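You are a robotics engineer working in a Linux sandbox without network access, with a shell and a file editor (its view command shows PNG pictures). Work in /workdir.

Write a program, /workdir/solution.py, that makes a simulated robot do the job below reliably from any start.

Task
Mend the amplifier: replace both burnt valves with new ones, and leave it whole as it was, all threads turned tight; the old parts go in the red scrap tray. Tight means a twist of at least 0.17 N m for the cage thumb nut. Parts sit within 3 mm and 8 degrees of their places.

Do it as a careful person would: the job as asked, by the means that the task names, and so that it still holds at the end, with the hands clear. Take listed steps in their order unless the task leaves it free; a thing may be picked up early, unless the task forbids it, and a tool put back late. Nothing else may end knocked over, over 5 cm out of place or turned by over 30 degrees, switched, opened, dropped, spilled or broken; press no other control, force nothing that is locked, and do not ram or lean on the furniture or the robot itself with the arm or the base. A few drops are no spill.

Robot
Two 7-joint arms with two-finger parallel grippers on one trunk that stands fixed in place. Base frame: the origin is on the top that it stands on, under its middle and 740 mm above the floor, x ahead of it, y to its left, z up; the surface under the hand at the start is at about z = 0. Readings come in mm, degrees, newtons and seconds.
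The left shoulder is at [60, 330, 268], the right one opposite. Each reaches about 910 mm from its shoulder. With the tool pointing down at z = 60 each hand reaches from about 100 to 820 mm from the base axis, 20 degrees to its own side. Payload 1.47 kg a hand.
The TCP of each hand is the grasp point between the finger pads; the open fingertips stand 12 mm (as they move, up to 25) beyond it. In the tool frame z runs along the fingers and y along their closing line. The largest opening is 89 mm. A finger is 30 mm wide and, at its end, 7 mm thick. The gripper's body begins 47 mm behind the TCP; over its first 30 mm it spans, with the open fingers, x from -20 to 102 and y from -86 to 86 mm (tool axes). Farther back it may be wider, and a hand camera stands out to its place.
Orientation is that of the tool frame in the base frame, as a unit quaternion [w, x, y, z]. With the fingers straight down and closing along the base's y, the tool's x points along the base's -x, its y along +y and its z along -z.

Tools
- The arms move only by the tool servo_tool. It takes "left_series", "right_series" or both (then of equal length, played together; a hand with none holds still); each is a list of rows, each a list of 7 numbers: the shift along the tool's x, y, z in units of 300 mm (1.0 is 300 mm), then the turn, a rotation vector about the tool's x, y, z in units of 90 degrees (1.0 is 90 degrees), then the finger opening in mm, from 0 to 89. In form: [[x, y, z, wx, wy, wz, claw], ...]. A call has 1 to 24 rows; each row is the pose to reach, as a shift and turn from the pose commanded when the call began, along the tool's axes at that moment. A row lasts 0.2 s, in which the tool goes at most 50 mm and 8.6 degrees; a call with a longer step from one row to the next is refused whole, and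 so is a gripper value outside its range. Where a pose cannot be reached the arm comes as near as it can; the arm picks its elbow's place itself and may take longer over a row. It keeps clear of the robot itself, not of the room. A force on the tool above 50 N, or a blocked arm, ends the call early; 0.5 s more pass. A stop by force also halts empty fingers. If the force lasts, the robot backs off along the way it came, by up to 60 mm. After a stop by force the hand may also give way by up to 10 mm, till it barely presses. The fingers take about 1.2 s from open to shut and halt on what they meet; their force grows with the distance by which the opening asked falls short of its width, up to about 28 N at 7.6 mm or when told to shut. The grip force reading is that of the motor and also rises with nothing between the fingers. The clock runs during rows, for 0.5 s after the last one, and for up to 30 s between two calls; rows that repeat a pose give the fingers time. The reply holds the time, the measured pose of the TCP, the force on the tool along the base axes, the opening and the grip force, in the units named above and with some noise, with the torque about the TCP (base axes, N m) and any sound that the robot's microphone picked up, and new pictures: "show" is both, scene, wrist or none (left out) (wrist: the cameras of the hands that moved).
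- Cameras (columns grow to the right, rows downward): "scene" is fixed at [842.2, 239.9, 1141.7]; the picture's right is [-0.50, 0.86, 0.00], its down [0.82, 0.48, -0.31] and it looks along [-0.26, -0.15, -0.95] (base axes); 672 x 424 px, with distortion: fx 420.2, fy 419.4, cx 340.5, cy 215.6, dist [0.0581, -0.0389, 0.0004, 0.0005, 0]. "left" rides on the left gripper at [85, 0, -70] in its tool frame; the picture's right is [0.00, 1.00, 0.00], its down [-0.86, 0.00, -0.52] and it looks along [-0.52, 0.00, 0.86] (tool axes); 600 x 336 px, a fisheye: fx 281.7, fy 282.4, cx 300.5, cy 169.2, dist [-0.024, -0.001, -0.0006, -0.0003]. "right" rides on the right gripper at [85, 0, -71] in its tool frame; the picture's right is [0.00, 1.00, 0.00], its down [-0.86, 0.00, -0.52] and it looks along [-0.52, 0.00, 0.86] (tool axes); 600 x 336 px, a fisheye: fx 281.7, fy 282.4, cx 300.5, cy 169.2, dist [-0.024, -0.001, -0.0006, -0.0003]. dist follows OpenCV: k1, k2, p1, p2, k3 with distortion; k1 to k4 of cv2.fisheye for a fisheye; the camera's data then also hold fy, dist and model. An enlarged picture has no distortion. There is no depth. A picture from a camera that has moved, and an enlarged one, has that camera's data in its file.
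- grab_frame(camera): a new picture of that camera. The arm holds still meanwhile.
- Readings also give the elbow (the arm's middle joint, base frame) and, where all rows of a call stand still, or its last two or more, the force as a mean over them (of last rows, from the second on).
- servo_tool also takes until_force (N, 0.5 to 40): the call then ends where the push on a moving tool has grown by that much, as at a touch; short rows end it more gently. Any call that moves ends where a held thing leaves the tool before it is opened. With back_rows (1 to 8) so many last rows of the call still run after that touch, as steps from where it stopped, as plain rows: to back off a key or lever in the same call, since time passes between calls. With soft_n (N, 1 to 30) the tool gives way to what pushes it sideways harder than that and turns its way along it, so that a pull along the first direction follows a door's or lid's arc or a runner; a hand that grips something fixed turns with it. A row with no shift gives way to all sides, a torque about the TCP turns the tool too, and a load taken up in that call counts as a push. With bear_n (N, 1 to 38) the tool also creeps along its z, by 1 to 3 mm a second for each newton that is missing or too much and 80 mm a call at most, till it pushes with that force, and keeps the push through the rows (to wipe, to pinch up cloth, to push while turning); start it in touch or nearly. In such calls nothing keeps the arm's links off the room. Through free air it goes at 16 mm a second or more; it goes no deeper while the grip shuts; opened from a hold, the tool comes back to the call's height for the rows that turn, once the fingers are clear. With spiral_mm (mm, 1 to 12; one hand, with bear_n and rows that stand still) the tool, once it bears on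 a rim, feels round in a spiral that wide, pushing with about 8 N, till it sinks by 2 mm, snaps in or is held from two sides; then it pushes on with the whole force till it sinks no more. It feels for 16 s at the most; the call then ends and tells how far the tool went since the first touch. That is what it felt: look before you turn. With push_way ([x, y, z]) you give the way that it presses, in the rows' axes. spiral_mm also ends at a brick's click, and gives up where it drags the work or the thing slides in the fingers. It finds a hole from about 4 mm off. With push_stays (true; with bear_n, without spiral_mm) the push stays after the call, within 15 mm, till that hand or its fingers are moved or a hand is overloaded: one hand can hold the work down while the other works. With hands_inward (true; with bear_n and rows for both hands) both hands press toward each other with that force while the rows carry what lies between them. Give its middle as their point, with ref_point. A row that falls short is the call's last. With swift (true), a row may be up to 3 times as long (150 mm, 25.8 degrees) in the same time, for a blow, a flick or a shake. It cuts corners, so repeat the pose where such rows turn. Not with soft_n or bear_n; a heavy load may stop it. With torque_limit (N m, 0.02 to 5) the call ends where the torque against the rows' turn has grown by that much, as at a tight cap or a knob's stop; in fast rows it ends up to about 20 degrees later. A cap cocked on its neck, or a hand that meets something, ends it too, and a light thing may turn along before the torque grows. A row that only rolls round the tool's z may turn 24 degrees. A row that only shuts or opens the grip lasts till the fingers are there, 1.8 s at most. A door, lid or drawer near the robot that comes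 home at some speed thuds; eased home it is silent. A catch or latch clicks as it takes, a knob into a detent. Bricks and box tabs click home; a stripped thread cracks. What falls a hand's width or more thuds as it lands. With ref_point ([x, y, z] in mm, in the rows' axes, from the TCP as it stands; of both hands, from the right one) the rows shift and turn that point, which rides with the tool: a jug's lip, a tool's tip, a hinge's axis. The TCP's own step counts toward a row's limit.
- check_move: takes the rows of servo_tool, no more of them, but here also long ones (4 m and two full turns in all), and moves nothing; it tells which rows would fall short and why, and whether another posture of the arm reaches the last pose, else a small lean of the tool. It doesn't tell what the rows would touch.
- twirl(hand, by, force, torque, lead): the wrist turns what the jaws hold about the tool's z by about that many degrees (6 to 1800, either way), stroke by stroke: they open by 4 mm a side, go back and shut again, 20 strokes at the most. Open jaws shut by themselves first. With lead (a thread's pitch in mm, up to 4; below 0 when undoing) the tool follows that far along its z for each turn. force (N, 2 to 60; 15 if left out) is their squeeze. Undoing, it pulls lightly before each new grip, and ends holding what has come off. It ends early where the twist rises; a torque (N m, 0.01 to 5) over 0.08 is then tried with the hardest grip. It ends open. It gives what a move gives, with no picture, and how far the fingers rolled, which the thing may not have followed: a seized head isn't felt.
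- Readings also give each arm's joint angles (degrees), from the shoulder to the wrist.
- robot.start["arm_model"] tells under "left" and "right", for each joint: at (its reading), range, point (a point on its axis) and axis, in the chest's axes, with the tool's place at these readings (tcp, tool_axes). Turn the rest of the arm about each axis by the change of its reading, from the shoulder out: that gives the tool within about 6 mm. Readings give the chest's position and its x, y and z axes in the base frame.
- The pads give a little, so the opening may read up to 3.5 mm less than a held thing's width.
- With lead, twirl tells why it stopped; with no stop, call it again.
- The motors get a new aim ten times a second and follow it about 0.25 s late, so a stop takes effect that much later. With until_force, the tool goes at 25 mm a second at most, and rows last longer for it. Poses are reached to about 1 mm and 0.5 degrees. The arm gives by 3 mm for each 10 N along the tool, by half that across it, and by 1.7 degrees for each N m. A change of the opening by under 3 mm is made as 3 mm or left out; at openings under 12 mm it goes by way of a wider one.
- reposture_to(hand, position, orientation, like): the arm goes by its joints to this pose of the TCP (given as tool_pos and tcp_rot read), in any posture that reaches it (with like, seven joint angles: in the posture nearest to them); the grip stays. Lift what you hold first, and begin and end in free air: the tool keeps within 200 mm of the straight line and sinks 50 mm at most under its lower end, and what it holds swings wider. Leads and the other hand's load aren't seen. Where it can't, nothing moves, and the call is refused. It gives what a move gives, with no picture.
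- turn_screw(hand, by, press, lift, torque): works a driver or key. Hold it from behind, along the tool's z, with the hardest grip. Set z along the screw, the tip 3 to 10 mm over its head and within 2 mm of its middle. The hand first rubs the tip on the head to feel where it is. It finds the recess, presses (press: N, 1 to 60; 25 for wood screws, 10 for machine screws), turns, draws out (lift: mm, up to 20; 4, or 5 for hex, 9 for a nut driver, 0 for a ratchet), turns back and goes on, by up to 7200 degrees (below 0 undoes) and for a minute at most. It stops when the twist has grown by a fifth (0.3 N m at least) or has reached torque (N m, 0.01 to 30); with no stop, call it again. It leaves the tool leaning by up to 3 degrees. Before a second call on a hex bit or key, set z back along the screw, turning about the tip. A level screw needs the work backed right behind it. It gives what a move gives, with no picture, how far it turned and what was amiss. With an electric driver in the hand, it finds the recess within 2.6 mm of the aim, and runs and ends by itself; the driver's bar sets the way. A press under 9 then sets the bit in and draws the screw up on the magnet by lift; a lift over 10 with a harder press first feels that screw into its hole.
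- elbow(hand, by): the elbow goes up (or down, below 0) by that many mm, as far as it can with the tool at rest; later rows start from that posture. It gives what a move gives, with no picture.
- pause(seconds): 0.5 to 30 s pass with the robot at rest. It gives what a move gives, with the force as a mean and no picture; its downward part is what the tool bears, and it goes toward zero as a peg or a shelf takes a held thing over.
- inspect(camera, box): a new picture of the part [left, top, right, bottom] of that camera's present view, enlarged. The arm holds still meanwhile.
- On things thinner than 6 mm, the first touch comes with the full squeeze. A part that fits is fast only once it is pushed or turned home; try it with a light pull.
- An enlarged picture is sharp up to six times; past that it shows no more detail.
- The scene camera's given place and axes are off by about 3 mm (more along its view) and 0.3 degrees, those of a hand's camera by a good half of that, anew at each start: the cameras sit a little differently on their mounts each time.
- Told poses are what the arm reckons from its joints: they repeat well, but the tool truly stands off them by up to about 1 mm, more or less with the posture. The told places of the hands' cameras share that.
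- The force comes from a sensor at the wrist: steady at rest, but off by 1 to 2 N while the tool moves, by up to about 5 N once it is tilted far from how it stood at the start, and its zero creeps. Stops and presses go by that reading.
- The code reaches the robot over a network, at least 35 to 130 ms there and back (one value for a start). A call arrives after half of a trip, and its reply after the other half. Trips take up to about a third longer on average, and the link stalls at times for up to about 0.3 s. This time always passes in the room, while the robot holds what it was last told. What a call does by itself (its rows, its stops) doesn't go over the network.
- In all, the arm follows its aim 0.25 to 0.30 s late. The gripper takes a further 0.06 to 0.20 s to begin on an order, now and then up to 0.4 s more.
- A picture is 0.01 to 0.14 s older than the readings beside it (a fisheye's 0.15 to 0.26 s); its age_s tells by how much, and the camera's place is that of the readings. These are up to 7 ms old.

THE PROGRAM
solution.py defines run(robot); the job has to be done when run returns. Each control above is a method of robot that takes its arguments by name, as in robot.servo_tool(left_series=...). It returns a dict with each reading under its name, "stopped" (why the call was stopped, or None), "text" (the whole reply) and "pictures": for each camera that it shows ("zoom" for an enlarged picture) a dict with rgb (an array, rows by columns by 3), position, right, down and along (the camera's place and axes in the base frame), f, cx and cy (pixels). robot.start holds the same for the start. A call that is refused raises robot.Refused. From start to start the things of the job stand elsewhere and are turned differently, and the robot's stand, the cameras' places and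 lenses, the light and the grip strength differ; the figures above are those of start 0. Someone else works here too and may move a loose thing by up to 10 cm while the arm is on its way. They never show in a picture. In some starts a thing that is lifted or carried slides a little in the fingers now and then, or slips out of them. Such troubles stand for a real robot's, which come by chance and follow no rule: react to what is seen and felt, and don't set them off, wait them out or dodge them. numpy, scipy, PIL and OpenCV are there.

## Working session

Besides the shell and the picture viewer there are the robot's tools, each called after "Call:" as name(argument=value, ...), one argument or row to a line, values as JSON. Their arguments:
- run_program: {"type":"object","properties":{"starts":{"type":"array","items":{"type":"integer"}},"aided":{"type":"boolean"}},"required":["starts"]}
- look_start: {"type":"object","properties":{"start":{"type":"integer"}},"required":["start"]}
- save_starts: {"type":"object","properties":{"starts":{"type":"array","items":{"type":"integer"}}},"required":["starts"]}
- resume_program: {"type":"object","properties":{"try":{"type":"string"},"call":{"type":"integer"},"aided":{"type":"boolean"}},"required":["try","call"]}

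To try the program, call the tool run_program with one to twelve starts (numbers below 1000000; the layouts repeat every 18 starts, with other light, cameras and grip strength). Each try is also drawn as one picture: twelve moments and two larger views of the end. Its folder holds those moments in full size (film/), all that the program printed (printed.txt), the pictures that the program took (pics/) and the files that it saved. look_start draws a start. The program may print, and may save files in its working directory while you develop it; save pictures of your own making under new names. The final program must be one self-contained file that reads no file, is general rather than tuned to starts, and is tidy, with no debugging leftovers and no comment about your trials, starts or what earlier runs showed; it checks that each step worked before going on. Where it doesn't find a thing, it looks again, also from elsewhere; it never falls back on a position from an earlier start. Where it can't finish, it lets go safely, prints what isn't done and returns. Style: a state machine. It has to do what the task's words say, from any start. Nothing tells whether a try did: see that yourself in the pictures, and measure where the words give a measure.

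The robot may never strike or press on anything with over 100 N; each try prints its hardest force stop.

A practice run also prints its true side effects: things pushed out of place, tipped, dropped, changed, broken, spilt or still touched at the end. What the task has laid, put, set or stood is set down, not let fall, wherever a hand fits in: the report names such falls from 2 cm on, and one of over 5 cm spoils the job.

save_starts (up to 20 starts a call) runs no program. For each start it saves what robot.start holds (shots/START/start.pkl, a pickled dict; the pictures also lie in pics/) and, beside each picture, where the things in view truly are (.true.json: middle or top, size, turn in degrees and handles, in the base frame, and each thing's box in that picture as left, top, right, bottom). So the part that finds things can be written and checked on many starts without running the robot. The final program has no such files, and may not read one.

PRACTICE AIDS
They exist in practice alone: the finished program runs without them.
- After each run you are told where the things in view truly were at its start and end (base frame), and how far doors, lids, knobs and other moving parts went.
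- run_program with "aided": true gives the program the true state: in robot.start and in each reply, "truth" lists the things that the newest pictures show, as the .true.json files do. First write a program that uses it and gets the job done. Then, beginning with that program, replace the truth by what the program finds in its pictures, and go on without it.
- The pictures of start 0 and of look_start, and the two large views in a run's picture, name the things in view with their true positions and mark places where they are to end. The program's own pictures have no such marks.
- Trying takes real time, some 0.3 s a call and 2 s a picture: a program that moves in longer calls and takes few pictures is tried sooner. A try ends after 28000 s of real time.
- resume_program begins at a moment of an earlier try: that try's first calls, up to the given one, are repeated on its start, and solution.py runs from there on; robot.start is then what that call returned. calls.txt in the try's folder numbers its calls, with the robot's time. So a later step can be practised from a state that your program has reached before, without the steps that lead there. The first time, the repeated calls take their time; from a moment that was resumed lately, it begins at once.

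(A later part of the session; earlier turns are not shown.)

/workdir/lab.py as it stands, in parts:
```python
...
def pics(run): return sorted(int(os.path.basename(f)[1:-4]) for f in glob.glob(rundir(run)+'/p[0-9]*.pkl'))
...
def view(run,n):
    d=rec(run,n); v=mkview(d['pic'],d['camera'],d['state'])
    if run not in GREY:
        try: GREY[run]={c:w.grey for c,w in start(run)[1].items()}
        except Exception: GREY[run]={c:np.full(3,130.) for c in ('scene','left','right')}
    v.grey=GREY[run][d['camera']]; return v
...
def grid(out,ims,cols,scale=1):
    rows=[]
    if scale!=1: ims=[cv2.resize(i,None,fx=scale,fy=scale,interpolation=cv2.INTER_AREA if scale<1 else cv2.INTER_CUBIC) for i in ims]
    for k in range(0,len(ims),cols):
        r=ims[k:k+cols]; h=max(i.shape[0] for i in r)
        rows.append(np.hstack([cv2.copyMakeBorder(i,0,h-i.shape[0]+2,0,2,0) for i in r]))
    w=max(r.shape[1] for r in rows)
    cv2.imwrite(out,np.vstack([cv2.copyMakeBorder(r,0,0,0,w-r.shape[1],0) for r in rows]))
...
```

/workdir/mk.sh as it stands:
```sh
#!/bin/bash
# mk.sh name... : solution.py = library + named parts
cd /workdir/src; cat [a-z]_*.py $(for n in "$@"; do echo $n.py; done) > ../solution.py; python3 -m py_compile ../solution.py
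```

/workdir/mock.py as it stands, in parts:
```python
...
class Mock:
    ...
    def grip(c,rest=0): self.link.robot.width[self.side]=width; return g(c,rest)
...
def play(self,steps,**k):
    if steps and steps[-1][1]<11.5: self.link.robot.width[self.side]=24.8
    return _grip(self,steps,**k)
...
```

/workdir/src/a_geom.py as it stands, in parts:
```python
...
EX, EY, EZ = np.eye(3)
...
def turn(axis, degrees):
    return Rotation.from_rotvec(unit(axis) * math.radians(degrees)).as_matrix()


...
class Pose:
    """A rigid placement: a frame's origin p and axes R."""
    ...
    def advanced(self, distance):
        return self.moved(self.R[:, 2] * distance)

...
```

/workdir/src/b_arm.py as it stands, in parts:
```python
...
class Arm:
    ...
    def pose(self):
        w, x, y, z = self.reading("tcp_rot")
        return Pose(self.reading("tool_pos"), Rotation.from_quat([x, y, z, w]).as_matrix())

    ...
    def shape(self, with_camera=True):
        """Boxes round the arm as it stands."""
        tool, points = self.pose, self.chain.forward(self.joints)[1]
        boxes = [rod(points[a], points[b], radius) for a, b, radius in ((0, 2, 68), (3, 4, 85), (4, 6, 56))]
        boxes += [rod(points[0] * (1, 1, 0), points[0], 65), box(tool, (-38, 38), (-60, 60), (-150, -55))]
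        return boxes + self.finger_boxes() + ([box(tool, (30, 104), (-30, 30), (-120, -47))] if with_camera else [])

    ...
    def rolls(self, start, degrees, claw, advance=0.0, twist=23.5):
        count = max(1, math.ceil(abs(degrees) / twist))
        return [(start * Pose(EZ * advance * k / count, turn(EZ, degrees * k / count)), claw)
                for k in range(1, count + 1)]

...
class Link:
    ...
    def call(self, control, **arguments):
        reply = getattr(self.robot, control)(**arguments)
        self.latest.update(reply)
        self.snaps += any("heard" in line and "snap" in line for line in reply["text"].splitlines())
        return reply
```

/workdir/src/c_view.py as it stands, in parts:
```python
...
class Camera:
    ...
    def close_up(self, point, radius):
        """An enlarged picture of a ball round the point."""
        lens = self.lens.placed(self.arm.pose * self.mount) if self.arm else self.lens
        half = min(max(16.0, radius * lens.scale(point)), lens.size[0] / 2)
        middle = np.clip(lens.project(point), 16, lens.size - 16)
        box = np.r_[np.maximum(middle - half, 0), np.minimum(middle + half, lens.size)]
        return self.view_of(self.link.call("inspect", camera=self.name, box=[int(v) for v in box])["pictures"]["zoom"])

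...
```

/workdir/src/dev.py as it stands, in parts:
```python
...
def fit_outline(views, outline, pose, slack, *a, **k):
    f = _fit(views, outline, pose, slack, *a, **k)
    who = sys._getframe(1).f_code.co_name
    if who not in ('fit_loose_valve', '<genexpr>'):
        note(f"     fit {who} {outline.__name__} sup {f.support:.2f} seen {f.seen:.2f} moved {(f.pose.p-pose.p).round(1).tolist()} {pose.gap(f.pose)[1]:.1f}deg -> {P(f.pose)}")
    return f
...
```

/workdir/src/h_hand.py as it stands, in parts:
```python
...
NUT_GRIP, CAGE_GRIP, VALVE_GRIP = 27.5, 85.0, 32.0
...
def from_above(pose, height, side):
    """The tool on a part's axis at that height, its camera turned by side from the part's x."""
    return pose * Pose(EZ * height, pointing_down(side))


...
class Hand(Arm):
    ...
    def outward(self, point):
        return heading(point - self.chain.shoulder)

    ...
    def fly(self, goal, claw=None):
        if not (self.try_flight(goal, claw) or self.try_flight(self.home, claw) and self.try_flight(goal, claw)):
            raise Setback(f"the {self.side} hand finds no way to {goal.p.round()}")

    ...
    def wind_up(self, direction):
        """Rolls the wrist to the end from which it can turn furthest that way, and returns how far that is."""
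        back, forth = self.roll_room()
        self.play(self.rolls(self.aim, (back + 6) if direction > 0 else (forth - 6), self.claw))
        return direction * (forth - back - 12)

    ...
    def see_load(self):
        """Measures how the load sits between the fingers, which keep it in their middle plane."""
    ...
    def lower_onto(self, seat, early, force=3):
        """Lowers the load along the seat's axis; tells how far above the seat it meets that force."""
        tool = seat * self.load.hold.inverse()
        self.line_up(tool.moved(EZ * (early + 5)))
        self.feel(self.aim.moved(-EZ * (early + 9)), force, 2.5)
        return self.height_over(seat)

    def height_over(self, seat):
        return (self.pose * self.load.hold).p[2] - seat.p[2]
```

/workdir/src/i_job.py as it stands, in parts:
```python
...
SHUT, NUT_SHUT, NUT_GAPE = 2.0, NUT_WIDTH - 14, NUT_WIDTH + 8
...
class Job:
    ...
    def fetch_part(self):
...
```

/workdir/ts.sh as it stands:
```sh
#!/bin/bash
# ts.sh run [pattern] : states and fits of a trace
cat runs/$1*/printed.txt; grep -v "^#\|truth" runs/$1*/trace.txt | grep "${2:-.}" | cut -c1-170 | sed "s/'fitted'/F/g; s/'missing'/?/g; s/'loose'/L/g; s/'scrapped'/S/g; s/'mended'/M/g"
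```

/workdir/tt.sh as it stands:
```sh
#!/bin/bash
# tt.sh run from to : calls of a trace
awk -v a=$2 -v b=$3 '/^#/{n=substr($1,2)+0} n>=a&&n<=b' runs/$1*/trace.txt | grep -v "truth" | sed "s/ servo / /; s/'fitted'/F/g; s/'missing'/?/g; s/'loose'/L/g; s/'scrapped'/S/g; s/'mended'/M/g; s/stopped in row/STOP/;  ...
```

```bash
cd /workdir; cat lab.py; cat runs/025_start98/printed.txt; ./ts.sh 025_start98 | grep -v "fit furnish\|listcomp" | cut -c1-170 | tail -110
```

```text
import glob,pickle,sys,json,time,os
def use(*names):
    g=globals()
    for n in names: exec(compile(open(f'/workdir/src/{n}.py').read(),n,'exec'),g)
use(*[os.path.basename(f)[:-3] for f in sorted(glob.glob('/workdir/src/[a-z]_*.py'))])
MODEL=pickle.load(open('/workdir/shots/0/start.pkl','rb'))['arm_model']
def rundir(run): return sorted(glob.glob(f'/workdir/runs/{run}*'))[0]
def rec(run,n): return pickle.load(open(rundir(run)+f'/p{n:03d}.pkl','rb'))
def pics(run): return sorted(int(os.path.basename(f)[1:-4]) for f in glob.glob(rundir(run)+'/p[0-9]*.pkl'))
class Fake:
    def __init__(s,state): s.start=dict(state); s.start.setdefault('arm_model',MODEL)
def arms_of(state):
    link=Link(Fake(state)); return {h:Arm(link,h) for h in HANDS}
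def mkview(pic,cam,state):
    arms=arms_of(state); own=arms.get(cam)
    v=View(pic,own.pose if own else None,[b for a in arms.values() for b in a.shape(with_camera=a is not own)]); v.cam=cam
    return v
GREY={}
def view(run,n):
    d=rec(run,n); v=mkview(d['pic'],d['camera'],d['state'])
    if run not in GREY:
        try: GREY[run]={c:w.grey for c,w in start(run)[1].items()}
        except Exception: GREY[run]={c:np.full(3,130.) for c in ('scene','left','right')}
    v.grey=GREY[run][d['camera']]; return v
def truth(run,n): return rec(run,n)['state'].get('truth',[])
def ortho(v,A,z,xr,yr,res=0.25,tick=10):
    xs=np.arange(xr[0],xr[1],res); ys=np.arange(yr[1],yr[0],-res)
    X,Y=np.meshgrid(xs,ys); P=A(np.stack([X,Y,np.full_like(X,z)],-1))
    im=sample(v.rgb,v.project(P))[:,:,::-1].copy()
    for x in range(int(math.ceil(xr[0]/tick))*tick,int(xr[1]),tick):
        u=int((x-xr[0])/res); cv2.line(im,(u,0),(u,6),(0,255,0),1)
        if x%(2*tick)==0: cv2.putText(im,str(x),(u-10,18),0,.35,(0,255,0),1)
    for y in range(int(math.ceil(yr[0]/tick))*tick,int(yr[1]),tick):
        u=int((yr[1]-y)/res); cv2.line(im,(0,u),(6,u),(0,255,0),1)
        if y%(2*tick)==0: cv2.putText(im,str(y),(8,u+4),0,.35,(0,255,0),1)
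    return im
def grid(out,ims,cols,scale=1):
    rows=[]
    if scale!=1: ims=[cv2.resize(i,None,fx=scale,fy=scale,interpolation=cv2.INTER_AREA if scale<1 else cv2.INTER_CUBIC) for i in ims]
    for k in range(0,len(ims),cols):
        r=ims[k:k+cols]; h=max(i.shape[0] for i in r)
        rows.append(np.hstack([cv2.copyMakeBorder(i,0,h-i.shape[0]+2,0,2,0) for i in r]))
    w=max(r.shape[1] for r in rows)
    cv2.imwrite(out,np.vstack([cv2.copyMakeBorder(r,0,0,0,w-r.shape[1],0) for r in rows]))
def dots(v,P,im=None,col=(0,255,0),r=14):
    im=v.rgb[:,:,::-1].copy() if im is None else im
    for u in v.project(P):
        if np.all(np.abs(u)<5000): cv2.circle(im,(int(round(u[0]*16)),int(round(u[1]*16))),r,col,-1,cv2.LINE_AA,4)
    return im
def draw(v,outline,pose,im=None,col=(0,255,0),screens=()):
    P=pose(outline(pose.inverse()(v.pose.p))[:,:3])
    return dots(v,P[~hidden_by(list(screens)+v.screens,v.pose.p,P)],im,col)
def wire(v,boxes,im=None,col=(0,255,255)):
    im=v.rgb[:,:,::-1].copy() if im is None else im
    for pose,lo,hi in boxes:
        for ax in range(3):
            o=[k for k in range(3) if k!=ax]
            for a in (lo,hi):
                for b in (lo,hi):
                    P=np.zeros((12,3)); P[:,ax]=np.linspace(lo[ax],hi[ax],12); P[:,o[0]]=a[o[0]]; P[:,o[1]]=b[o[1]]
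                    P=pose(P); P=P[(P-v.pose.p)@v.pose.R[:,2]>5]
                    if len(P)>1: cv2.polylines(im,[np.clip(v.project(P),-5000,5000).astype(np.int32)],False,col,1,cv2.LINE_AA)
    return im
def start(s):
    d=pickle.load(open(f'/workdir/shots/{s}/start.pkl' if isinstance(s,int) else rundir(s)+'/start.pkl','rb'))
    V={c:mkview(p,c,d) for c,p in d['pictures'].items()}
    for v in V.values(): v.grey=v.table_grey()
    if not isinstance(s,int): return d,V,d.get('truth')
    T=[]
    for c in V:
        for t in json.load(open(f'/workdir/shots/{s}/pics/000_{c}.true.json'))['things']:
            if not any(u['name']==t['name'] and u.get('centre')==t.get('centre') for u in T): T.append(t)
    return d,V,T
def tr(T,name): return [t for t in T if t['name']==name]
RUNS=['011_start22','011_start30']+[f'012_start{s}' for s in (49,52,53,50,46,43,38,42)]
def load_ck(path):
    import builtins; builtins.LIB=globals()
    class U(pickle.Unpickler):
        def persistent_load(self,i): return None
    return U(open(glob.glob('/workdir/runs/'+path+'*')[0],'rb')).load()
park: the thumb nut has slipped out of the left hand
plug: the socket is not where it was
plug: the socket is not where it was
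plug: the socket is not where it was
measure: a post of the amplifier is not where it was
hand_over: the new valve has slipped out of the right hand
fit_nut: the thumb nut does not find its post
     fit see_tray tray_outline sup 0.70 seen 1.00 moved [-0.2, -0.2, 0.0] 0.0deg -> [561.1,404.7,-0.0] yaw 90.4 z[0.0,0.0,1.0]
      fit_loose_valve 1.00 [601.3,396.3,19.2] yaw -104.2 z[-0.236,-0.969,-0.074]
      fit_loose_valve 1.00 [518.5,400.4,16.3] yaw -97.2 z[-0.276,-0.961,-0.01]
== search_seats (call 135) real 728s [L, L, L, S, S, ?, ?]
== search_block (call 135) real 728s [L, L, L, S, S, ?, ?]
     fit search_block block_outline sup 0.86 seen 1.00 moved [-3.6, -0.0, 0.0] 0.1deg -> [541.1,-260.6,0.0] yaw 94.8 z[0.0,0.0,1.0]
     fit mount_error block_outline sup 0.81 seen 1.00 moved [2.1, 1.1, 0.0] 0.1deg -> [543.2,-259.5,0.0] yaw 94.9 z[-0.0,0.0,1.0]
     fit mount_error block_outline sup 0.84 seen 1.00 moved [0.2, 0.3, 0.0] 0.0deg -> [541.3,-260.3,0.0] yaw 94.8 z[-0.0,0.0,1.0]
     fit mount_error block_outline sup 0.77 seen 1.00 moved [0.7, -0.4, -0.0] 0.1deg -> [541.8,-261.0,0.0] yaw 94.9 z[0.0,0.0,1.0]
      mount_error [ 1.17  0.9  -1.48]
     fit search_block block_outline sup 0.80 seen 1.00 moved [1.2, 1.2, -0.0] 0.1deg -> [542.3,-259.4,-0.0] yaw 94.9 z[0.0,0.0,1.0]
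     fit search_block valve_outline sup 0.08 seen 1.00 moved [-0.4, 2.5, -0.0] 0.3deg -> [538.8,-220.0,54.0] yaw 94.9 z[-0.0,-0.005,1.0]
     fit search_block valve_outline sup 0.72 seen 1.00 moved [0.1, 0.5, -0.0] 0.8deg -> [545.6,-295.8,54.0] yaw 94.9 z[0.005,0.014,1.0]
      likely valve [[638, -199, 0], [454, -495, 0], [426, -475, 0], [474, -519, 0], [354, -443, 0], [318, -431, 0], [398, -459, 0], [382, -519, 0]]
      fit_loose_valve 1.00 [659.2,-200.1,11.7] yaw 8.7 z[0.981,0.174,-0.081]
      looks_burnt False
== fetch_standing (call 148) real 766s [L, L, L, S, S, 'standing', L]
     fit circle valve_outline sup 0.55 seen 1.00 moved [0.2, -0.7, 0.0] 1.1deg -> [545.8,-296.5,54.0] yaw 94.9 z[-0.012,0.025,1.0]
      stripe_turned [545.8,-296.5,54.0] yaw 2.3 z[-0.012,0.025,1.0] clarity 0.60
== plug (call 162) real 810s [L, L, L, S, S, 'held', L]
     fit see_load valve_outline sup 0.48 seen 0.81 moved [0.2, -0.2, -0.9] 2.0deg -> [456.2,121.5,208.4] yaw -0.5 z[-0.025,-0.03,0.999]
     fit see_load valve_outline sup 0.61 seen 0.88 moved [-0.4, -1.0, -10.1] 5.1deg -> [455.7,120.8,199.2] yaw -0.6 z[-0.056,-0.074,0.996]
     fit see_load valve_outline sup 0.70 seen 0.89 moved [0.3, -0.0, -11.1] 0.8deg -> [456.4,121.7,198.2] yaw -0.4 z[-0.012,-0.013,1.0]
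     fit plug socket_outline sup 0.09 seen 1.00 moved [-0.6, 0.2, 0.0] 1.2deg -> [455.8,122.6,54.0] yaw -1.7 z[0.0,-0.0,1.0]
!! SETBACK plug
== recover (call 168) real 835s [L, L, L, S, S, 'held', L]
== survey (call 170) real 840s [L, L, L, S, S, 'held', L]
== plug (call 179) real 880s [L, L, L, S, S, 'held', L]
     fit see_load valve_outline sup 0.70 seen 0.92 moved [0.1, -1.0, -0.7] 0.3deg -> [478.9,109.4,208.8] yaw -0.3 z[-0.004,-0.004,1.0]
     fit plug socket_outline sup 0.04 seen 1.00 moved [-1.8, -1.2, -0.0] 0.1deg -> [477.8,108.4,54.0] yaw -0.2 z[0.0,-0.0,1.0]
!! SETBACK plug
== recover (call 187) real 912s [L, L, L, S, S, 'held', L]
== survey (call 189) real 917s [L, L, L, S, S, 'held', L]
== plug (call 198) real 955s [L, L, L, S, S, 'held', L]
     fit see_load valve_outline sup 0.77 seen 0.91 moved [1.5, 0.1, -5.9] 1.4deg -> [479.8,110.3,203.4] yaw -0.5 z[0.011,0.02,1.0]
     fit plug socket_outline sup 0.08 seen 1.00 moved [-1.1, -3.0, -0.0] 1.0deg -> [478.6,106.6,54.0] yaw -1.3 z[-0.0,-0.0,1.0]
!! SETBACK plug
== recover (call 205) real 983s [L, L, L, S, S, 'held', L]
== survey (call 207) real 988s [L, L, L, S, S, 'held', L]
== set_aside (call 216) real 1027s [L, L, L, S, S, 'held', L]
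== find_again (call 223) real 1133s [L, L, L, S, S, L, L]
      fit_loose_valve 1.00 [413.9,-229.4,13.9] yaw -96.2 z[-0.178,-0.983,-0.048]
      looks_burnt False
== measure (call 227) real 1156s [L, L, L, S, S, L, L]
     fit measure stud_outline sup 0.38 seen 1.00 moved [-2.5, -6.5, 0.0] 0.0deg -> [477.3,145.0,142.5] yaw 89.7 z[-0.0,-0.0,1.0]
!! SETBACK measure
== recover (call 230) real 1170s [L, L, L, S, S, L, L]
== survey (call 232) real 1173s [L, L, L, S, S, ?, L]
== search_seats (call 241) real 1198s [L, L, L, S, S, ?, L]
== search_block (call 241) real 1198s [L, L, L, S, S, ?, L]
     fit search_block block_outline sup 1.00 seen 1.00 moved [-1.5, 2.0, 0.0] 0.0deg -> [541.7,-259.3,0.0] yaw 94.8 z[0.0,0.0,1.0]
     fit search_block block_outline sup 0.91 seen 1.00 moved [0.8, -1.0, -0.0] 0.0deg -> [542.5,-260.3,-0.0] yaw 94.7 z[0.0,0.0,1.0]
     fit search_block valve_outline sup 0.07 seen 1.00 moved [-0.7, -0.6, 0.0] 0.8deg -> [538.8,-224.1,54.0] yaw 94.7 z[0.007,-0.011,1.0]
     fit search_block valve_outline sup 0.05 seen 1.00 moved [-0.8, 1.2, 0.0] 0.5deg -> [544.8,-296.0,54.0] yaw 94.7 z[0.007,0.005,1.0]
      likely valve [[438, -492, 0], [430, -208, 0], [474, -520, 0], [414, -472, 0], [538, -20, 0], [358, -444, 0], [386, -456, 0], [318, -432, 0]]
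      fit_loose_valve 0.00 None
      fit_loose_valve 0.00 None
      fit_loose_valve 1.00 [413.9,-229.4,13.4] yaw -103.4 z[-0.188,-0.981,-0.056]
      looks_burnt False
== measure (call 256) real 1253s [L, L, L, S, S, L, L]
     fit measure stud_outline sup 1.00 seen 1.00 moved [-0.5, 0.0, -0.0] 0.0deg -> [447.7,146.1,142.5] yaw 90.7 z[-0.0,0.0,1.0]
     fit measure stud_outline sup 0.91 seen 1.00 moved [0.2, -0.3, 0.0] 0.0deg -> [450.1,9.7,142.5] yaw 90.7 z[-0.0,0.0,1.0]
== fetch_lying (call 262) real 1272s [L, L, L, S, S, L, L]
== pick_up (call 262) real 1272s [L, L, L, S, S, L, L]
     fit sight valve_outline sup 0.85 seen 1.00 moved [0.5, 0.5, 0.0] 0.3deg -> [414.4,-228.9,15.3] yaw -100.9 z[-0.182,-0.983,-0.035]
== hand_over (call 270) real 1300s [L, L, L, S, S, 'held', L]
     fit see_load valve_outline sup 0.75 seen 0.90 moved [0.3, 0.1, -0.7] 0.5deg -> [501.0,-130.4,269.8] yaw -76.8 z[0.139,0.758,0.638]
     fit circle valve_outline sup 0.77 seen 0.83 moved [-0.1, -0.5, 0.4] 0.2deg -> [501.0,-130.9,270.2] yaw -76.9 z[0.142,0.756,0.639]
      stripe_turned [501.0,-130.9,270.2] yaw -135.1 z[0.142,0.756,0.639] clarity 0.71
== plug (call 286) real 1371s [L, L, L, S, S, 'held', L]
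     fit see_load valve_outline sup 0.76 seen 0.87 moved [-0.3, 0.6, 0.8] 1.2deg -> [448.6,52.8,209.7] yaw 0.9 z[0.014,0.017,1.0]
     fit plug socket_outline sup 0.91 seen 1.00 moved [0.2, 0.1, -0.0] 0.1deg -> [449.5,52.0,54.0] yaw 0.9 z[-0.0,0.0,1.0]
== check_seat (call 301) real 1425s [L, L, L, S, S, M, L]
     fit sight valve_outline sup 0.74 seen 1.00 moved [1.3, 0.3, 0.3] 0.0deg -> [450.7,52.2,84.3] yaw 1.0 z[-0.0,0.0,1.0]
== fetch_lying (call 302) real 1426s [L, L, L, S, S, M, L]
== pick_up (call 302) real 1426s [L, L, L, S, S, M, L]
     fit sight valve_outline sup 0.79 seen 1.00 moved [-0.2, 0.5, 0.0] 0.3deg -> [659.1,-199.6,15.3] yaw 10.0 z[0.985,0.169,-0.035]
== hand_over (call 311) real 1459s [L, L, L, S, S, M, 'held']
!! SETBACK hand_over
== recover (call 312) real 1464s [L, L, L, S, S, M, ?]
== survey (call 314) real 1469s [L, L, L, S, S, M, ?]
== search_seats (call 323) real 1497s [L, L, L, S, S, M, ?]
== search_near (call 323) real 1497s [L, L, L, S, S, M, ?]
      likely valve [[614, -63, 0], [534, -55, 0], [366, -83, 0], [362, -51, 0], [382, -51, 50]]
      fit_loose_valve 1.00 [626.6,-84.0,14.4] yaw -63.3 z[0.482,-0.875,-0.052]
      looks_burnt False
== fetch_lying (call 332) real 1527s [L, L, L, S, S, M, L]
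== pick_up (call 332) real 1527s [L, L, L, S, S, M, L]
     fit sight valve_outline sup 0.87 seen 1.00 moved [0.3, -0.3, -0.0] 0.1deg -> [626.9,-84.3,15.3] yaw -61.2 z[0.48,-0.876,-0.035]
== hand_over (call 339) real 1551s [L, L, L, S, S, M, 'held']
     fit see_load valve_outline sup 0.80 seen 0.93 moved [0.5, -0.1, -1.6] 0.2deg -> [500.2,-130.3,268.9] yaw -77.2 z[0.13,0.75,0.649]
     fit circle valve_outline sup 0.77 seen 0.83 moved [-0.3, -1.3, 0.2] 0.2deg -> [499.9,-131.6,269.1] yaw -77.2 z[0.131,0.751,0.647]
      stripe_turned [499.9,-131.6,269.1] yaw -153.2 z[0.131,0.751,0.647] clarity 0.61
== plug (call 356) real 1624s [L, L, L, S, S, M, 'held']
     fit see_load valve_outline sup 0.80 seen 0.87 moved [-0.4, 0.8, 1.0] 1.2deg -> [447.7,105.3,210.1] yaw 0.9 z[0.013,0.011,1.0]
     fit plug socket_outline sup 0.87 seen 1.00 moved [0.1, -0.4, -0.0] 0.1deg -> [448.6,103.5,54.0] yaw 0.9 z[0.0,-0.0,1.0]
== check_seat (call 371) real 1678s [L, L, L, S, S, M, M]
     fit sight valve_outline sup 0.80 seen 1.00 moved [1.0, 0.1, 1.2] 0.0deg -> [449.4,104.0,85.2] yaw 1.0 z[-0.0,-0.0,1.0]
== fetch_part (call 372) real 1679s [L, L, L, S, S, M, M]
     fit sight cage_outline sup 0.99 seen 1.00 moved [0.2, 0.8, 0.0] 0.1deg -> [314.2,341.9,0.0] yaw -165.1 z[-0.0,-0.0,1.0]
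== fit_cage (call 378) real 1696s [L, L, 'held', S, S, M, M]
     fit see_load cage_outline sup 0.95 seen 0.88 moved [-0.3, -0.6, -3.1] 0.2deg -> [448.7,77.9,168.6] yaw 90.6 z[-0.0,-0.003,1.0]
== check_seat (call 386) real 1731s [L, L, M, S, S, M, M]
     fit sight cage_outline sup 0.85 seen 1.00 moved [0.5, 0.0, -0.2] 0.0deg -> [449.4,77.9,49.8] yaw 91.0 z[0.0,0.0,1.0]
== fetch_part (call 387) real 1732s [L, L, M, S, S, M, M]
     fit sight nut_outline sup 0.90 seen 1.00 moved [0.0, 0.5, -0.0] 0.0deg -> [607.5,109.4,-0.0] yaw 0.0 z[0.0,-0.0,1.0]
== fit_nut (call 393) real 1752s ['held', L, M, S, S, M, M]
     fit see_load nut_outline sup 0.96 seen 0.87 moved [-1.0, -0.1, -0.5] 1.0deg -> [445.9,146.4,189.5] yaw 156.3 z[0.012,-0.009,1.0]
     fit fit_nut stud_outline sup 0.94 seen 1.00 moved [-0.3, 0.1, 0.0] 0.0deg -> [447.4,145.9,142.5] yaw 91.0 z[-0.0,-0.0,1.0]
!! SETBACK fit_nut
```

```bash
cd /workdir; ./ts.sh 025_start98 | grep -v "fit furnish\|listcomp" | cut -c1-170 | head -62; ./tt.sh 025_start98 88 134 260 | grep -v "fit "; ls runs/025_start98 | grep -v "^p[0-9]\|^ck_"
```

```text
park: the thumb nut has slipped out of the left hand
plug: the socket is not where it was
plug: the socket is not where it was
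plug: the socket is not where it was
measure: a post of the amplifier is not where it was
hand_over: the new valve has slipped out of the right hand
fit_nut: the thumb nut does not find its post
== survey (call 0) real 0s [F, F, F, F, F, ?, ?]
== measure (call 10) real 34s [F, F, F, F, F, ?, ?]
     fit mount_error nut_outline sup 0.67 seen 1.00 moved [-0.1, 4.5, 0.0] 0.0deg -> [457.6,166.8,142.5] yaw 89.3 z[0.0,0.0,1.0]
     fit mount_error nut_outline sup 0.86 seen 1.00 moved [-1.8, -0.3, -0.0] 0.0deg -> [455.8,162.1,142.5] yaw 89.3 z[0.0,-0.0,1.0]
     fit mount_error nut_outline sup 0.91 seen 1.00 moved [-1.7, 0.2, -0.0] 0.0deg -> [456.0,162.5,142.5] yaw 89.3 z[0.0,-0.0,1.0]
      mount_error [ 1.94 -0.1   0.9 ]
     fit measure nut_outline sup 0.82 seen 1.00 moved [-0.9, 2.1, -0.0] 0.0deg -> [456.7,164.4,142.5] yaw 89.3 z[0.0,-0.0,1.0]
     fit measure nut_outline sup 0.78 seen 1.00 moved [-0.5, 2.0, 0.0] 0.0deg -> [455.6,28.3,142.5] yaw 89.3 z[0.0,0.0,1.0]
== undo_nut (call 18) real 57s [F, F, F, F, F, ?, ?]
     fit sight nut_outline sup 0.85 seen 1.00 moved [0.2, -0.5, -0.0] 0.0deg -> [456.9,163.9,142.5] yaw 89.5 z[-0.0,0.0,1.0]
== park (call 38) real 246s ['held', F, F, F, F, ?, ?]
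     fit see_load nut_outline sup 0.92 seen 0.89 moved [0.0, -0.5, -0.8] 0.4deg -> [457.5,162.8,171.4] yaw 148.1 z[0.004,-0.005,1.0]
!! SETBACK park
== recover (call 40) real 255s [?, F, F, F, F, ?, ?]
== survey (call 42) real 259s [?, F, F, F, F, ?, ?]
== search_seats (call 51) real 287s [?, F, F, F, F, ?, ?]
== search_near (call 51) real 287s [?, F, F, F, F, ?, ?]
      likely nut [[609, 110, 0], [513, 122, 50], [513, 80, 50], [507, -103, 0], [516, 44, 50], [375, 275, 0], [393, 23, 50], [393, 158, 50]]
     fit see_loose nut_outline sup 0.88 seen 1.00 moved [-1.1, -0.6, -0.0] 0.0deg -> [607.5,108.9,-0.0] yaw -0.0 z[0.0,-0.0,1.0]
== undo_nut (call 59) real 311s [L, F, F, F, F, ?, ?]
     fit sight nut_outline sup 0.88 seen 1.00 moved [0.1, -0.2, -0.0] 0.0deg -> [455.7,28.2,142.5] yaw 89.5 z[-0.0,-0.0,1.0]
== park (call 79) real 493s [L, 'held', F, F, F, ?, ?]
     fit see_load nut_outline sup 0.94 seen 0.84 moved [-0.6, -0.2, -0.4] 1.2deg -> [455.0,28.1,171.8] yaw 125.4 z[0.016,-0.017,1.0]
== lift_cage (call 85) real 523s [L, L, F, F, F, ?, ?]
     fit sight cage_outline sup 0.89 seen 1.00 moved [0.4, -0.4, -0.0] 0.2deg -> [456.5,96.0,50.0] yaw 89.7 z[0.0,-0.0,1.0]
== park (call 92) real 550s [L, L, 'held', F, F, ?, ?]
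     fit see_load cage_outline sup 0.95 seen 0.88 moved [-0.4, 0.2, -0.9] 0.1deg -> [455.9,96.4,167.8] yaw 89.6 z[0.001,0.001,1.0]
== pull_valve (call 99) real 580s [L, L, L, F, F, ?, ?]
     fit pull_valve <lambda> sup 0.72 seen 0.54 moved [-0.2, -1.5, 0.0] 0.1deg -> [455.9,94.9,0.0] yaw 89.6 z[0.0,0.0,1.0]
== scrap (call 106) real 609s [L, L, L, 'held', F, ?, ?]
     fit see_load valve_outline sup 0.66 seen 0.86 moved [-0.2, 1.7, -2.6] 1.9deg -> [456.2,124.2,214.1] yaw -0.5 z[0.002,0.034,0.999]
     fit see_tray tray_outline sup 0.69 seen 0.91 moved [-3.0, 14.7, -0.0] 0.0deg -> [561.1,404.5,-0.0] yaw 90.3 z[0.0,0.0,1.0]
== check_tray (call 115) real 650s [L, L, L, S, F, ?, ?]
     fit see_tray tray_outline sup 0.74 seen 1.00 moved [0.0, 0.5, 0.0] 0.0deg -> [561.1,405.1,-0.0] yaw 90.4 z[0.0,0.0,1.0]
      fit_loose_valve 1.00 [601.2,396.9,19.1] yaw -104.1 z[-0.236,-0.969,-0.073]
== pull_valve (call 117) real 657s [L, L, L, S, F, ?, ?]
     fit pull_valve <lambda> sup 0.69 seen 0.53 moved [0.3, -0.4, 0.0] 0.3deg -> [456.5,96.0,0.0] yaw 89.8 z[-0.0,0.0,1.0]
== scrap (call 124) real 685s [L, L, L, S, 'held', ?, ?]
     fit see_load valve_outline sup 0.67 seen 0.89 moved [-0.7, -0.6, -0.1] 0.9deg -> [455.8,69.6,216.2] yaw -0.5 z[-0.002,-0.017,1.0]
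     fit see_tray tray_outline sup 0.97 seen 0.91 moved [0.2, -0.2, -0.0] 0.0deg -> [561.3,404.9,-0.0] yaw 90.4 z[0.0,0.0,1.0]
== check_tray (call 133) real 722s [L, L, L, S, S, ?, ?]
     fit see_tray tray_outline sup 0.70 seen 1.00 moved [-0.2, -0.2, 0.0] 0.0deg -> [561.1,404.7,-0.0] yaw 90.4 z[0.0,0.0,1.0]
      fit_loose_valve 1.00 [601.3,396.3,19.2] yaw -104.2 z[-0.236,-0.969,-0.074]
      fit_loose_valve 1.00 [518.5,400.4,16.3] yaw -97.2 z[-0.276,-0.961,-0.01]
== search_seats (call 135) real 728s [L, L, L, S, S, ?, ?]
== search_block (call 135) real 728s [L, L, L, S, S, ?, ?]
     fit search_block block_outline sup 0.86 seen 1.00 moved [-3.6, -0.0, 0.0] 0.1deg -> [541.1,-260.6,0.0] yaw 94.8 z[0.0,0.0,1.0]
     fit mount_error block_outline sup 0.81 seen 1.00 moved [2.1, 1.1, 0.0] 0.1deg -> [543.2,-259.5,0.0] yaw 94.9 z[-0.0,0.0,1.0]
     fit mount_error block_outline sup 0.84 seen 1.00 moved [0.2, 0.3, 0.0] 0.0deg -> [541.3,-260.3,0.0] yaw 94.8 z[-0.0,0.0,1.0]
     fit mount_error block_outline sup 0.77 seen 1.00 moved [0.7, -0.4, -0.0] 0.1deg -> [541.8,-261.0,0.0] yaw 94.9 z[0.0,0.0,1.0]
      mount_error [ 1.17  0.9  -1.48]
     fit search_block block_outline sup 0.80 seen 1.00 moved [1.2, 1.2, -0.0] 0.1deg -> [542.3,-259.4,-0.0] yaw 94.9 z[0.0,0.0,1.0]
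     fit search_block valve_outline sup 0.08 seen 1.00 moved [-0.4, 2.5, -0.0] 0.3deg -> [538.8,-220.0,54.0] yaw 94.9 z[-0.0,-0.005,1.0]
     fit search_block valve_outline sup 0.72 seen 1.00 moved [0.1, 0.5, -0.0] 0.8deg -> [545.6,-295.8,54.0] yaw 94.9 z[0.005,0.014,1.0]
      likely valve [[638, -199, 0], [454, -495, 0], [426, -475, 0], [474, -519, 0], [354, -443, 0], [318, -431, 0], [398, -459, 0], [382, -519, 0]]
#88 t=202.5 (2r) l[1] [457.2,95.9,195.3] F[0.0,0.0,0.2] T[-0.01,0.01,0.0] op 75.2/0.1 j[-15,1,45,-59]
#89 t=205.7 (7r) l[13] [456.4,95.7,134.7] F[0.1,0.0,0.1] T[-0.01,0.01,0.0] op 75.2/0.0 j[-13,8,44,-54] until_force=5
#90 t=207.1 (3r) l[1] [456.4,95.7,134.8] F[-0.1,0.2,0.2] T[-0.18,0.04,-0.02] op 52.0/28.0 j[-13,7,44,-54]
#91 t=208.5 (4r) l[4] [456.3,96.4,153.5] F[0.0,-0.2,-2.0] T[0.03,0.0,0.0] op 52.0/28.2 j[-13,5,45,-56]
#92 t=210.2 (5r) l[5] [456.2,96.3,253.3] F[0.0,0.1,-2.5] T[0.0,0.02,0.01] op 52.0/27.8 j[-14,-4,43,-62]
== park (call 92) real 550s [L, L, 'held', F, F, ?, ?]
#93 t=211.2 (2r) elbow l[0] [456.4,96.0,253.5] F[0.1,-0.3,-2.0] T[0.05,0.02,0.0] op 52.0/27.6 j[-14,-4,43,-62] left hand out of reach, approached as far as the arm can: row 1
#94 t=211.2 (1r) inspe left
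#95 t=216.6 (15r) l[22] [313.5,341.9,114.6] F[0.2,-0.2,-2.0] T[0.02,0.02,0.01] op 52.0/27.8 j[-36,-42,38,-11]
#96 t=217.6 (3r) l[2] [314.4,341.6,100.9] F[0.0,-0.1,-1.8] T[0.0,0.01,0.01] op 52.0/27.5 j[-37,-39,39,-11]
#97 t=218.9 (4r) l[6] [314.7,341.8,91.0] F[0.1,0.0,-1.9] T[0.0,0.01,0.01] op 52.0/27.6 j[-37,-36,40,-11] until_force=2.5 STOP 4 : FORCE
#98 t=220.1 (2r) l[1] [314.7,341.7,91.0] F[0.1,-0.1,0.2] T[0.01,0.02,0.01] op 66.4/0.1 j[-37,-36,40,-11]
#99 t=221.3 (2r) l[3] [314.1,341.5,136.2] F[0.0,0.0,0.0] T[0.0,0.0,0.01] op 66.4/0.0 j[-36,-44,35,-10]
== pull_valve (call 99) real 580s [L, L, L, F, F, ?, ?]
#100 t=225.0 (6r) l[15] [456.8,121.9,191.8] F[0.0,-0.2,0.1] T[0.02,0.01,0.01] op 43.6/0.0 j[-17,-2,44,-64]
#101 t=225.0 (1r) inspe left
#102 t=226.0 (1r) l[1] [456.7,121.8,191.8] F[0.1,-0.2,0.0] T[0.02,0.02,0.0] op 43.6/0.1 j[-17,-2,44,-64]
#103 t=229.6 (6r) l[15] [457.1,121.9,116.9] F[-0.1,-0.1,0.3] T[0.02,-0.01,0.0] op 43.6/0.0 j[-16,7,44,-58] until_force=5
#104 t=231.0 (3r) l[1] [456.7,122.1,116.5] F[0.4,0.2,0.2] T[-0.02,0.01,0.01] op 28.8/28.1 j[-16,7,44,-58]
#105 t=233.4 (8r) l[9] [456.5,122.0,144.1] F[0.1,0.1,-0.4] T[-0.01,0.01,0.01] op 28.8/27.8 j[-16,3,44,-61] heard: pop
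#106 t=234.8 (4r) l[4] [456.0,122.4,248.4] F[0.0,-0.1,-0.1] T[0.02,0.01,0.0] op 28.8/28.0 j[-16,-7,42,-67]
== scrap (call 106) real 609s [L, L, L, 'held', F, ?, ?]
#107 t=235.7 (2r) elbow l[0] [456.4,122.3,249.2] F[0.0,-0.1,-0.4] T[0.02,0.0,0.0] op 28.8/27.9 j[-16,-7,42,-67] left hand out of reach, approached as far as the arm can: row 1
#108 t=235.7 (1r) inspe left
#109 t=239.5 (9r) l[15] [540.8,387.3,238.0] F[0.0,0.1,-0.5] T[-0.02,0.0,0.0] op 28.8/27.5 j[-36,3,29,1]
#110 t=239.5 (1r) inspe left
#111 t=245.4 (14r) l[19] [589.1,379.7,80.9] F[-0.3,-0.3,-0.4] T[0.03,-0.03,-0.02] op 28.8/27.8 j[-5,33,23,144]
#112 t=246.4 (3r) l[2] [588.9,379.1,67.0] F[-0.4,-0.3,-0.5] T[0.03,-0.04,-0.03] op 28.8/28.0 j[-4,35,22,145]
#113 t=248.2 (4r) l[6] [589.5,379.9,48.2] F[-0.2,-0.1,0.2] T[0.03,-0.02,-0.01] op 28.8/27.7 j[-4,37,21,147] until_force=2.5 STOP 6 : FORCE
#114 t=249.4 (3r) l[1] [589.5,379.8,48.2] F[-0.4,-0.1,0.0] T[0.01,-0.03,-0.03] op 42.4/0.1 j[-4,37,21,147]
#115 t=250.7 (2r) l[3] [579.1,341.6,70.6] F[-0.4,-0.3,0.0] T[0.02,-0.03,-0.03] op 42.4/0.1 j[0,35,23,146]
== check_tray (call 115) real 650s [L, L, L, S, F, ?, ?]
#116 t=253.8 (6r) l[12] [538.8,401.2,238.1] F[-0.1,0.1,0.1] T[-0.02,0.0,0.01] op 88.4/0.0 j[-37,3,29,1]
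#117 t=253.8 (1r) inspe left
      fit_loose_valve 1.00 [601.2,396.9,19.1] yaw -104.1 z[-0.236,-0.969,-0.073]
== pull_valve (call 117) real 657s [L, L, L, S, F, ?, ?]
#118 t=257.2 (6r) l[10] [456.0,70.2,190.6] F[-0.1,0.1,0.0] T[-0.02,-0.01,0.01] op 43.6/0.0 j[-12,4,46,-54]
#119 t=257.2 (1r) inspe left
#120 t=258.1 (1r) l[1] [456.0,70.2,190.6] F[-0.1,0.2,0.0] T[-0.03,-0.01,0.0] op 43.6/0.1 j[-12,4,46,-54]
#121 t=261.8 (6r) l[15] [456.2,70.6,115.5] F[-0.1,0.0,0.1] T[0.01,-0.01,0.01] op 43.6/0.0 j[-14,14,48,-46] until_force=5
#122 t=263.2 (4r) l[1] [456.2,70.6,115.6] F[-0.2,0.0,0.2] T[0.02,0.02,0.01] op 28.8/28.2 j[-14,14,48,-46]
#123 t=265.6 (7r) l[9] [456.5,70.4,142.8] F[0.0,0.1,-0.4] T[-0.02,0.0,-0.01] op 28.8/28.0 j[-15,10,50,-49] heard: pop
#124 t=267.0 (4r) l[4] [456.3,70.6,248.3] F[0.0,0.0,-0.5] T[0.0,-0.01,0.0] op 28.8/28.2 j[-17,0,50,-57]
== scrap (call 124) real 685s [L, L, L, S, 'held', ?, ?]
#125 t=267.9 (2r) elbow l[0] [456.4,70.4,247.9] F[-0.1,-0.1,-0.4] T[0.02,-0.02,0.0] op 28.8/28.3 j[-17,0,50,-57] left hand out of reach, approached as far as the arm can: row 1
#126 t=267.9 (1r) inspe left
#127 t=271.9 (10r) l[16] [537.8,401.7,236.5] F[-0.2,0.1,-0.2] T[-0.01,-0.03,0.0] op 28.8/27.8 j[-35,2,27,0]
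#128 t=271.9 (1r) inspe left
#129 t=276.4 (10r) l[17] [509.9,382.8,80.2] F[-0.2,-0.2,-0.5] T[0.03,-0.02,-0.01] op 28.8/28.6 j[-19,21,35,147]
#130 t=277.4 (3r) l[2] [509.7,382.7,65.8] F[-0.3,-0.2,-0.5] T[0.04,-0.04,-0.03] op 28.8/27.7 j[-18,24,34,149]
#131 t=278.9 (4r) l[6] [510.3,382.7,52.2] F[-0.2,0.0,-0.3] T[0.02,-0.03,-0.01] op 28.8/27.7 j[-17,26,33,151] until_force=2.5 STOP 5 : FORCE
#132 t=280.2 (3r) l[1] [509.6,383.0,52.1] F[1.7,0.1,0.7] T[-0.08,0.13,0.18] op 42.4/0.1 j[-17,26,33,151]
#133 t=281.4 (3r) l[3] [499.2,371.1,72.2] F[3.6,27.0,-13.4] T[1.22,-0.5,-0.61] op 42.4/0.0 j[-14,24,34,150]
== check_tray (call 133) real 722s [L, L, L, S, S, ?, ?]
#134 t=284.2 (4r) l[11] [538.4,400.7,237.5] F[0.0,0.0,0.0] T[0.0,0.01,0.0] op 88.8/0.1 j[-39,3,31,1]
calls.txt
film
film.png
pics
printed.txt
solution.py
start.pkl
trace.txt
```

```bash
cd /workdir; ./tt.sh 025_start98 394 410 360; ./tt.sh 025_start98 156 168 250 | grep -v "fit furn"
```

```text
#394 t=676.4 (6r) l[9] [447.3,146.2,217.1] F[0.3,-0.1,-0.4] T[0.01,0.05,0.0] op 24.8/28.1 j[43,-7,-17,2]
#395 t=678.8 (7r) l[8] [447.5,146.0,217.6] F[0.0,-0.1,-0.4] T[0.01,0.0,0.0] op 24.8/27.9 j[36,-7,-10,168]
#396 t=679.8 (3r) l[2] [447.4,146.1,217.4] F[0.1,-0.1,-0.6] T[0.01,0.02,0.0] op 24.8/27.8 j[36,-7,-10,168]
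#397 t=679.8 (1r) inspe left
     fit see_load nut_outline sup 0.96 seen 0.87 moved [-1.0, -0.1, -0.5] 1.0deg -> [445.9,146.4,189.5] yaw 156.3 z[0.012,-0.009,1.0]
#398 t=679.8 (1r) inspe left
     fit fit_nut stud_outline sup 0.94 seen 1.00 moved [-0.3, 0.1, 0.0] 0.0deg -> [447.4,145.9,142.5] yaw 91.0 z[-0.0,-0.0,1.0]
#399 t=681.0 (3r) l[2] [448.1,146.0,186.1] F[0.3,-0.1,-0.5] T[0.01,0.04,0.01] op 24.8/27.8 j[36,-5,-10,167]
#400 t=683.2 (8r) l[8] [448.6,145.8,169.8] F[0.1,-0.2,0.4] T[0.03,0.03,0.0] op 24.8/27.4 j[36,-4,-10,167] until_force=3 STOP 8 : FORCE
#401 t=684.1 (3r) l[1] [447.1,146.7,199.4] F[0.1,-0.5,-0.6] T[0.07,0.03,0.0] op 24.8/27.8 j[35,-6,-10,168]
!! SETBACK fit_nut
#156 t=316.0 (6r) r[11] [543.8,-294.0,140.9] F[0.1,-0.2,-0.1] T[0.03,0.02,-0.01] op 42.8/0.1 j[19,9,-14,-53]
#157 t=316.8 (1r) r[1] [543.9,-294.1,140.9] F[0.2,-0.3,-0.1] T[0.03,0.04,-0.01] op 42.8/0.0 j[19,9,-14,-53]
#158 t=319.6 (5r) r[11] [544.4,-295.6,85.2] F[0.1,-0.2,0.0] T[0.01,0.03,0.0] op 42.8/0.1 j[22,15,-18,-56] until_force=5
#159 t=320.4 (1r) r[1] [546.2,-295.3,86.3] F[0.0,-0.3,-0.1] T[0.04,0.0,0.0] op 42.8/0.1 j[22,15,-18,-56]
#160 t=321.8 (3r) r[1] [546.1,-295.3,86.2] F[-0.1,-0.3,0.1] T[0.04,0.02,0.0] op 29.1/27.2 j[22,15,-18,-56]
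#161 t=323.4 (4r) r[5] [545.7,-295.6,110.6] F[0.1,-0.3,-0.3] T[0.04,0.02,0.0] op 28.4/28.4 j[22,12,-18,-55]
#162 t=324.4 (3r) r[2] [545.9,-295.7,171.0] F[0.4,0.0,-0.3] T[0.01,0.05,0.0] op 28.4/28.2 j[22,7,-18,-54]
== plug (call 162) real 810s [L, L, L, S, S, 'held', L]
#163 t=329.0 (13r) r[19] [456.3,122.3,241.5] F[0.2,-0.3,-0.4] T[0.05,0.05,-0.01] op 28.4/28.0 j[48,26,1,-5]
#164 t=329.0 (1r) inspe right
     fit see_load valve_outline sup 0.48 seen 0.81 moved [0.2, -0.2, -0.9] 2.0deg -> [456.2,121.5,208.4] yaw -0.5 z[-0.025,-0.03,0.999]
     fit see_load valve_outline sup 0.61 seen 0.88 moved [-0.4, -1.0, -10.1] 5.1deg -> [455.7,120.8,199.2] yaw -0.6 z[-0.056,-0.074,0.996]
     fit see_load valve_outline sup 0.70 seen 0.89 moved [0.3, -0.0, -11.1] 0.8deg -> [456.4,121.7,198.2] yaw -0.4 z[-0.012,-0.013,1.0]
#165 t=330.1 (3r) r[1] [455.8,123.8,252.9] F[0.2,-0.3,-0.3] T[0.04,0.02,-0.01] op 28.4/28.0 j[48,27,1,-5]
#166 t=331.7 (5r) r[5] [456.0,123.8,197.8] F[0.1,-0.3,-0.5] T[0.04,0.01,-0.01] op 28.4/27.7 j[48,28,1,-5]
#167 t=331.7 (1r) inspe right
     fit plug socket_outline sup 0.09 seen 1.00 moved [-0.6, 0.2, 0.0] 1.2deg -> [455.8,122.6,54.0] yaw -1.7 z[0.0,-0.0,1.0]
#168 t=332.9 (3r) r[2] [455.7,123.4,252.4] F[0.5,-0.3,-1.2] T[0.02,0.08,0.0] op 28.4/28.4 j[48,27,2,-5]
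!! SETBACK plug
== recover (call 168) real 835s [L, L, L, S, S, 'held', L]
```

```bash
cd /workdir; cat > t30.py <<'E'
from lab import *
r='025_start98'
print(pics(r))
ims=[view(r,n).rgb[:,:,::-1] for n in (39,80,389,397,398) if n in pics(r)]
ims=[cv2.resize(i,(420,int(420*i.shape[0]/i.shape[1]))) for i in ims]
grid('v/a.png',ims,3)
E
python3 t30.py; tail -5 runs/025_start98/calls.txt
```

```text
[4, 7, 9, 10, 12, 14, 16, 18, 20, 39, 45, 48, 50, 51, 53, 55, 57, 59, 61, 80, 87, 94, 101, 108, 110, 117, 119, 126, 128, 135, 138, 140, 142, 144, 146, 148, 151, 153, 155, 164, 167, 173, 176, 178, 179, 183, 186, 192, 195, 197, 198, 201, 204, 210, 213, 215, 216, 225, 227, 230, 235, 238, 240, 241, 244, 246, 248, 250, 252, 254, 256, 260, 262, 265, 272, 275, 277, 279, 288, 291, 302, 305, 317, 320, 322, 323, 326, 328, 330, 332, 334, 341, 344, 346, 348, 358, 361, 372, 374, 380, 387, 389, 397, 398]
397 679.8 s inspect
398 679.9 s inspect
399 681.0 s servo_tool
400 683.2 s servo_tool
401 684.1 s servo_tool
```

View /workdir/v/a.png

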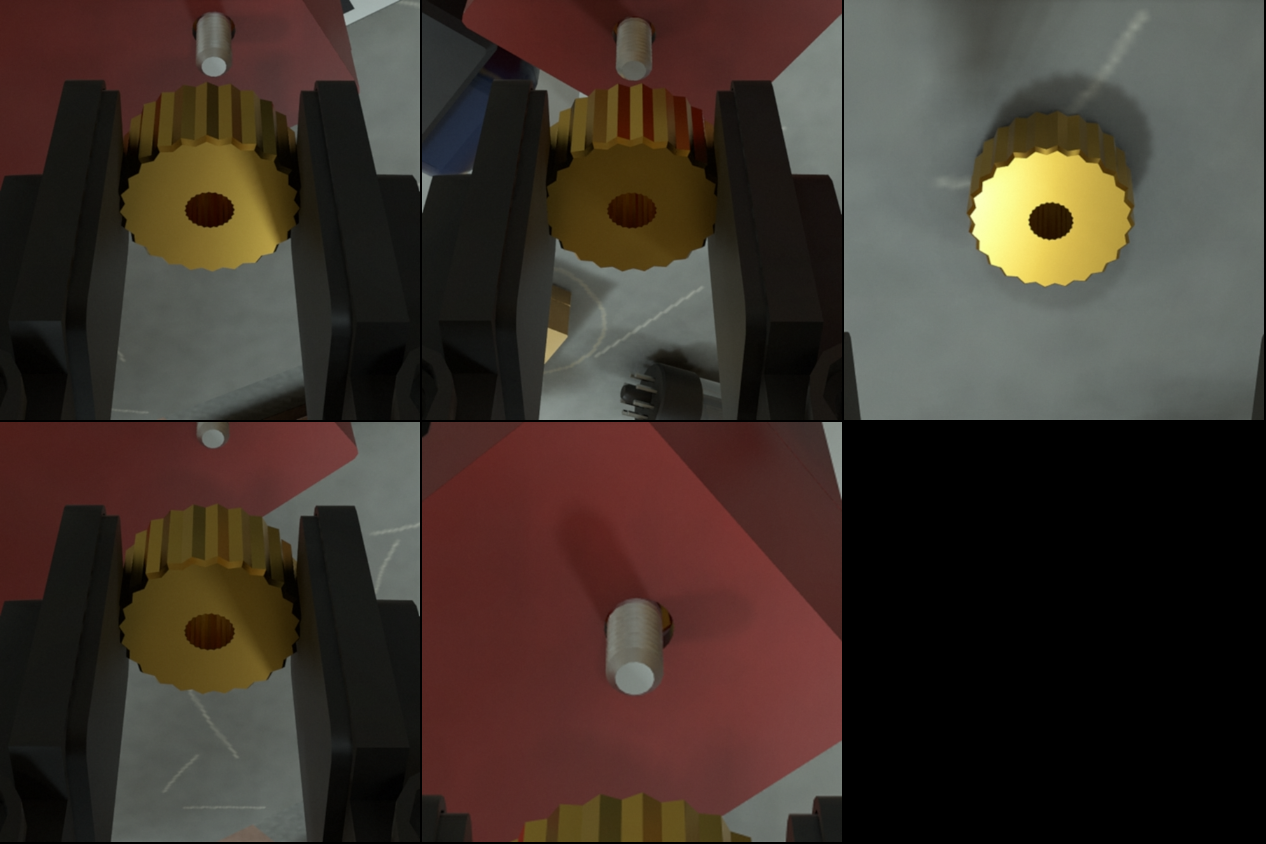

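```bash
cd /workdir; cp -r src old/src_ctx6; cat > src/e16.py <<'E'
RESUME='025_start98/ck_059_undo_nut'
def nuts(job):
    job.link.call('grab_frame', camera='scene')
    print([t for t in job.link.latest.get('truth', []) if 'nut' in t['name']])
def FIX(job, state):
    hand, room = job.left, job.room
    nut = job.part = room.nuts[0]
    nuts(job)
    job.fetch_part()
    seat = room.amplifier * room.posts[0]
    hand.fly(from_above(seat, NUT_GRIP + 48, hand.outward(seat.p) - seat.yaw))
    stroke = hand.wind_up(1)
    hand.grip(hand.claw, rest=1)
    hand.see_load()
    fit = fit_outline([hand.camera.close_up(seat(EZ * 6), 14)], stud_outline, seat, [2.5, 2.5, 0, 0, 0, 0])
    seat = Pose(fit.pose.p, turn(EZ, (hand.aim * nut.hold).yaw))
    print('rise', hand.lower_onto(seat, 11))
    nuts(job)
    def pull():
        a = hand.aim
        hand.play([(a.advanced(-3), NUT_SHUT)] * 3); print('pull', hand.force, hand.pose.p, hand.height_over(seat))
        hand.play([(a, NUT_SHUT)] * 2)
    pull()
    hand.play(hand.rolls(hand.aim, stroke, NUT_SHUT, 0.9), swift=True, torque_limit=0.13); print('torque', hand.torque)
    pull()
    nuts(job)
    return None
E
./mk.sh dev e16
```

```text
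(no output)
```

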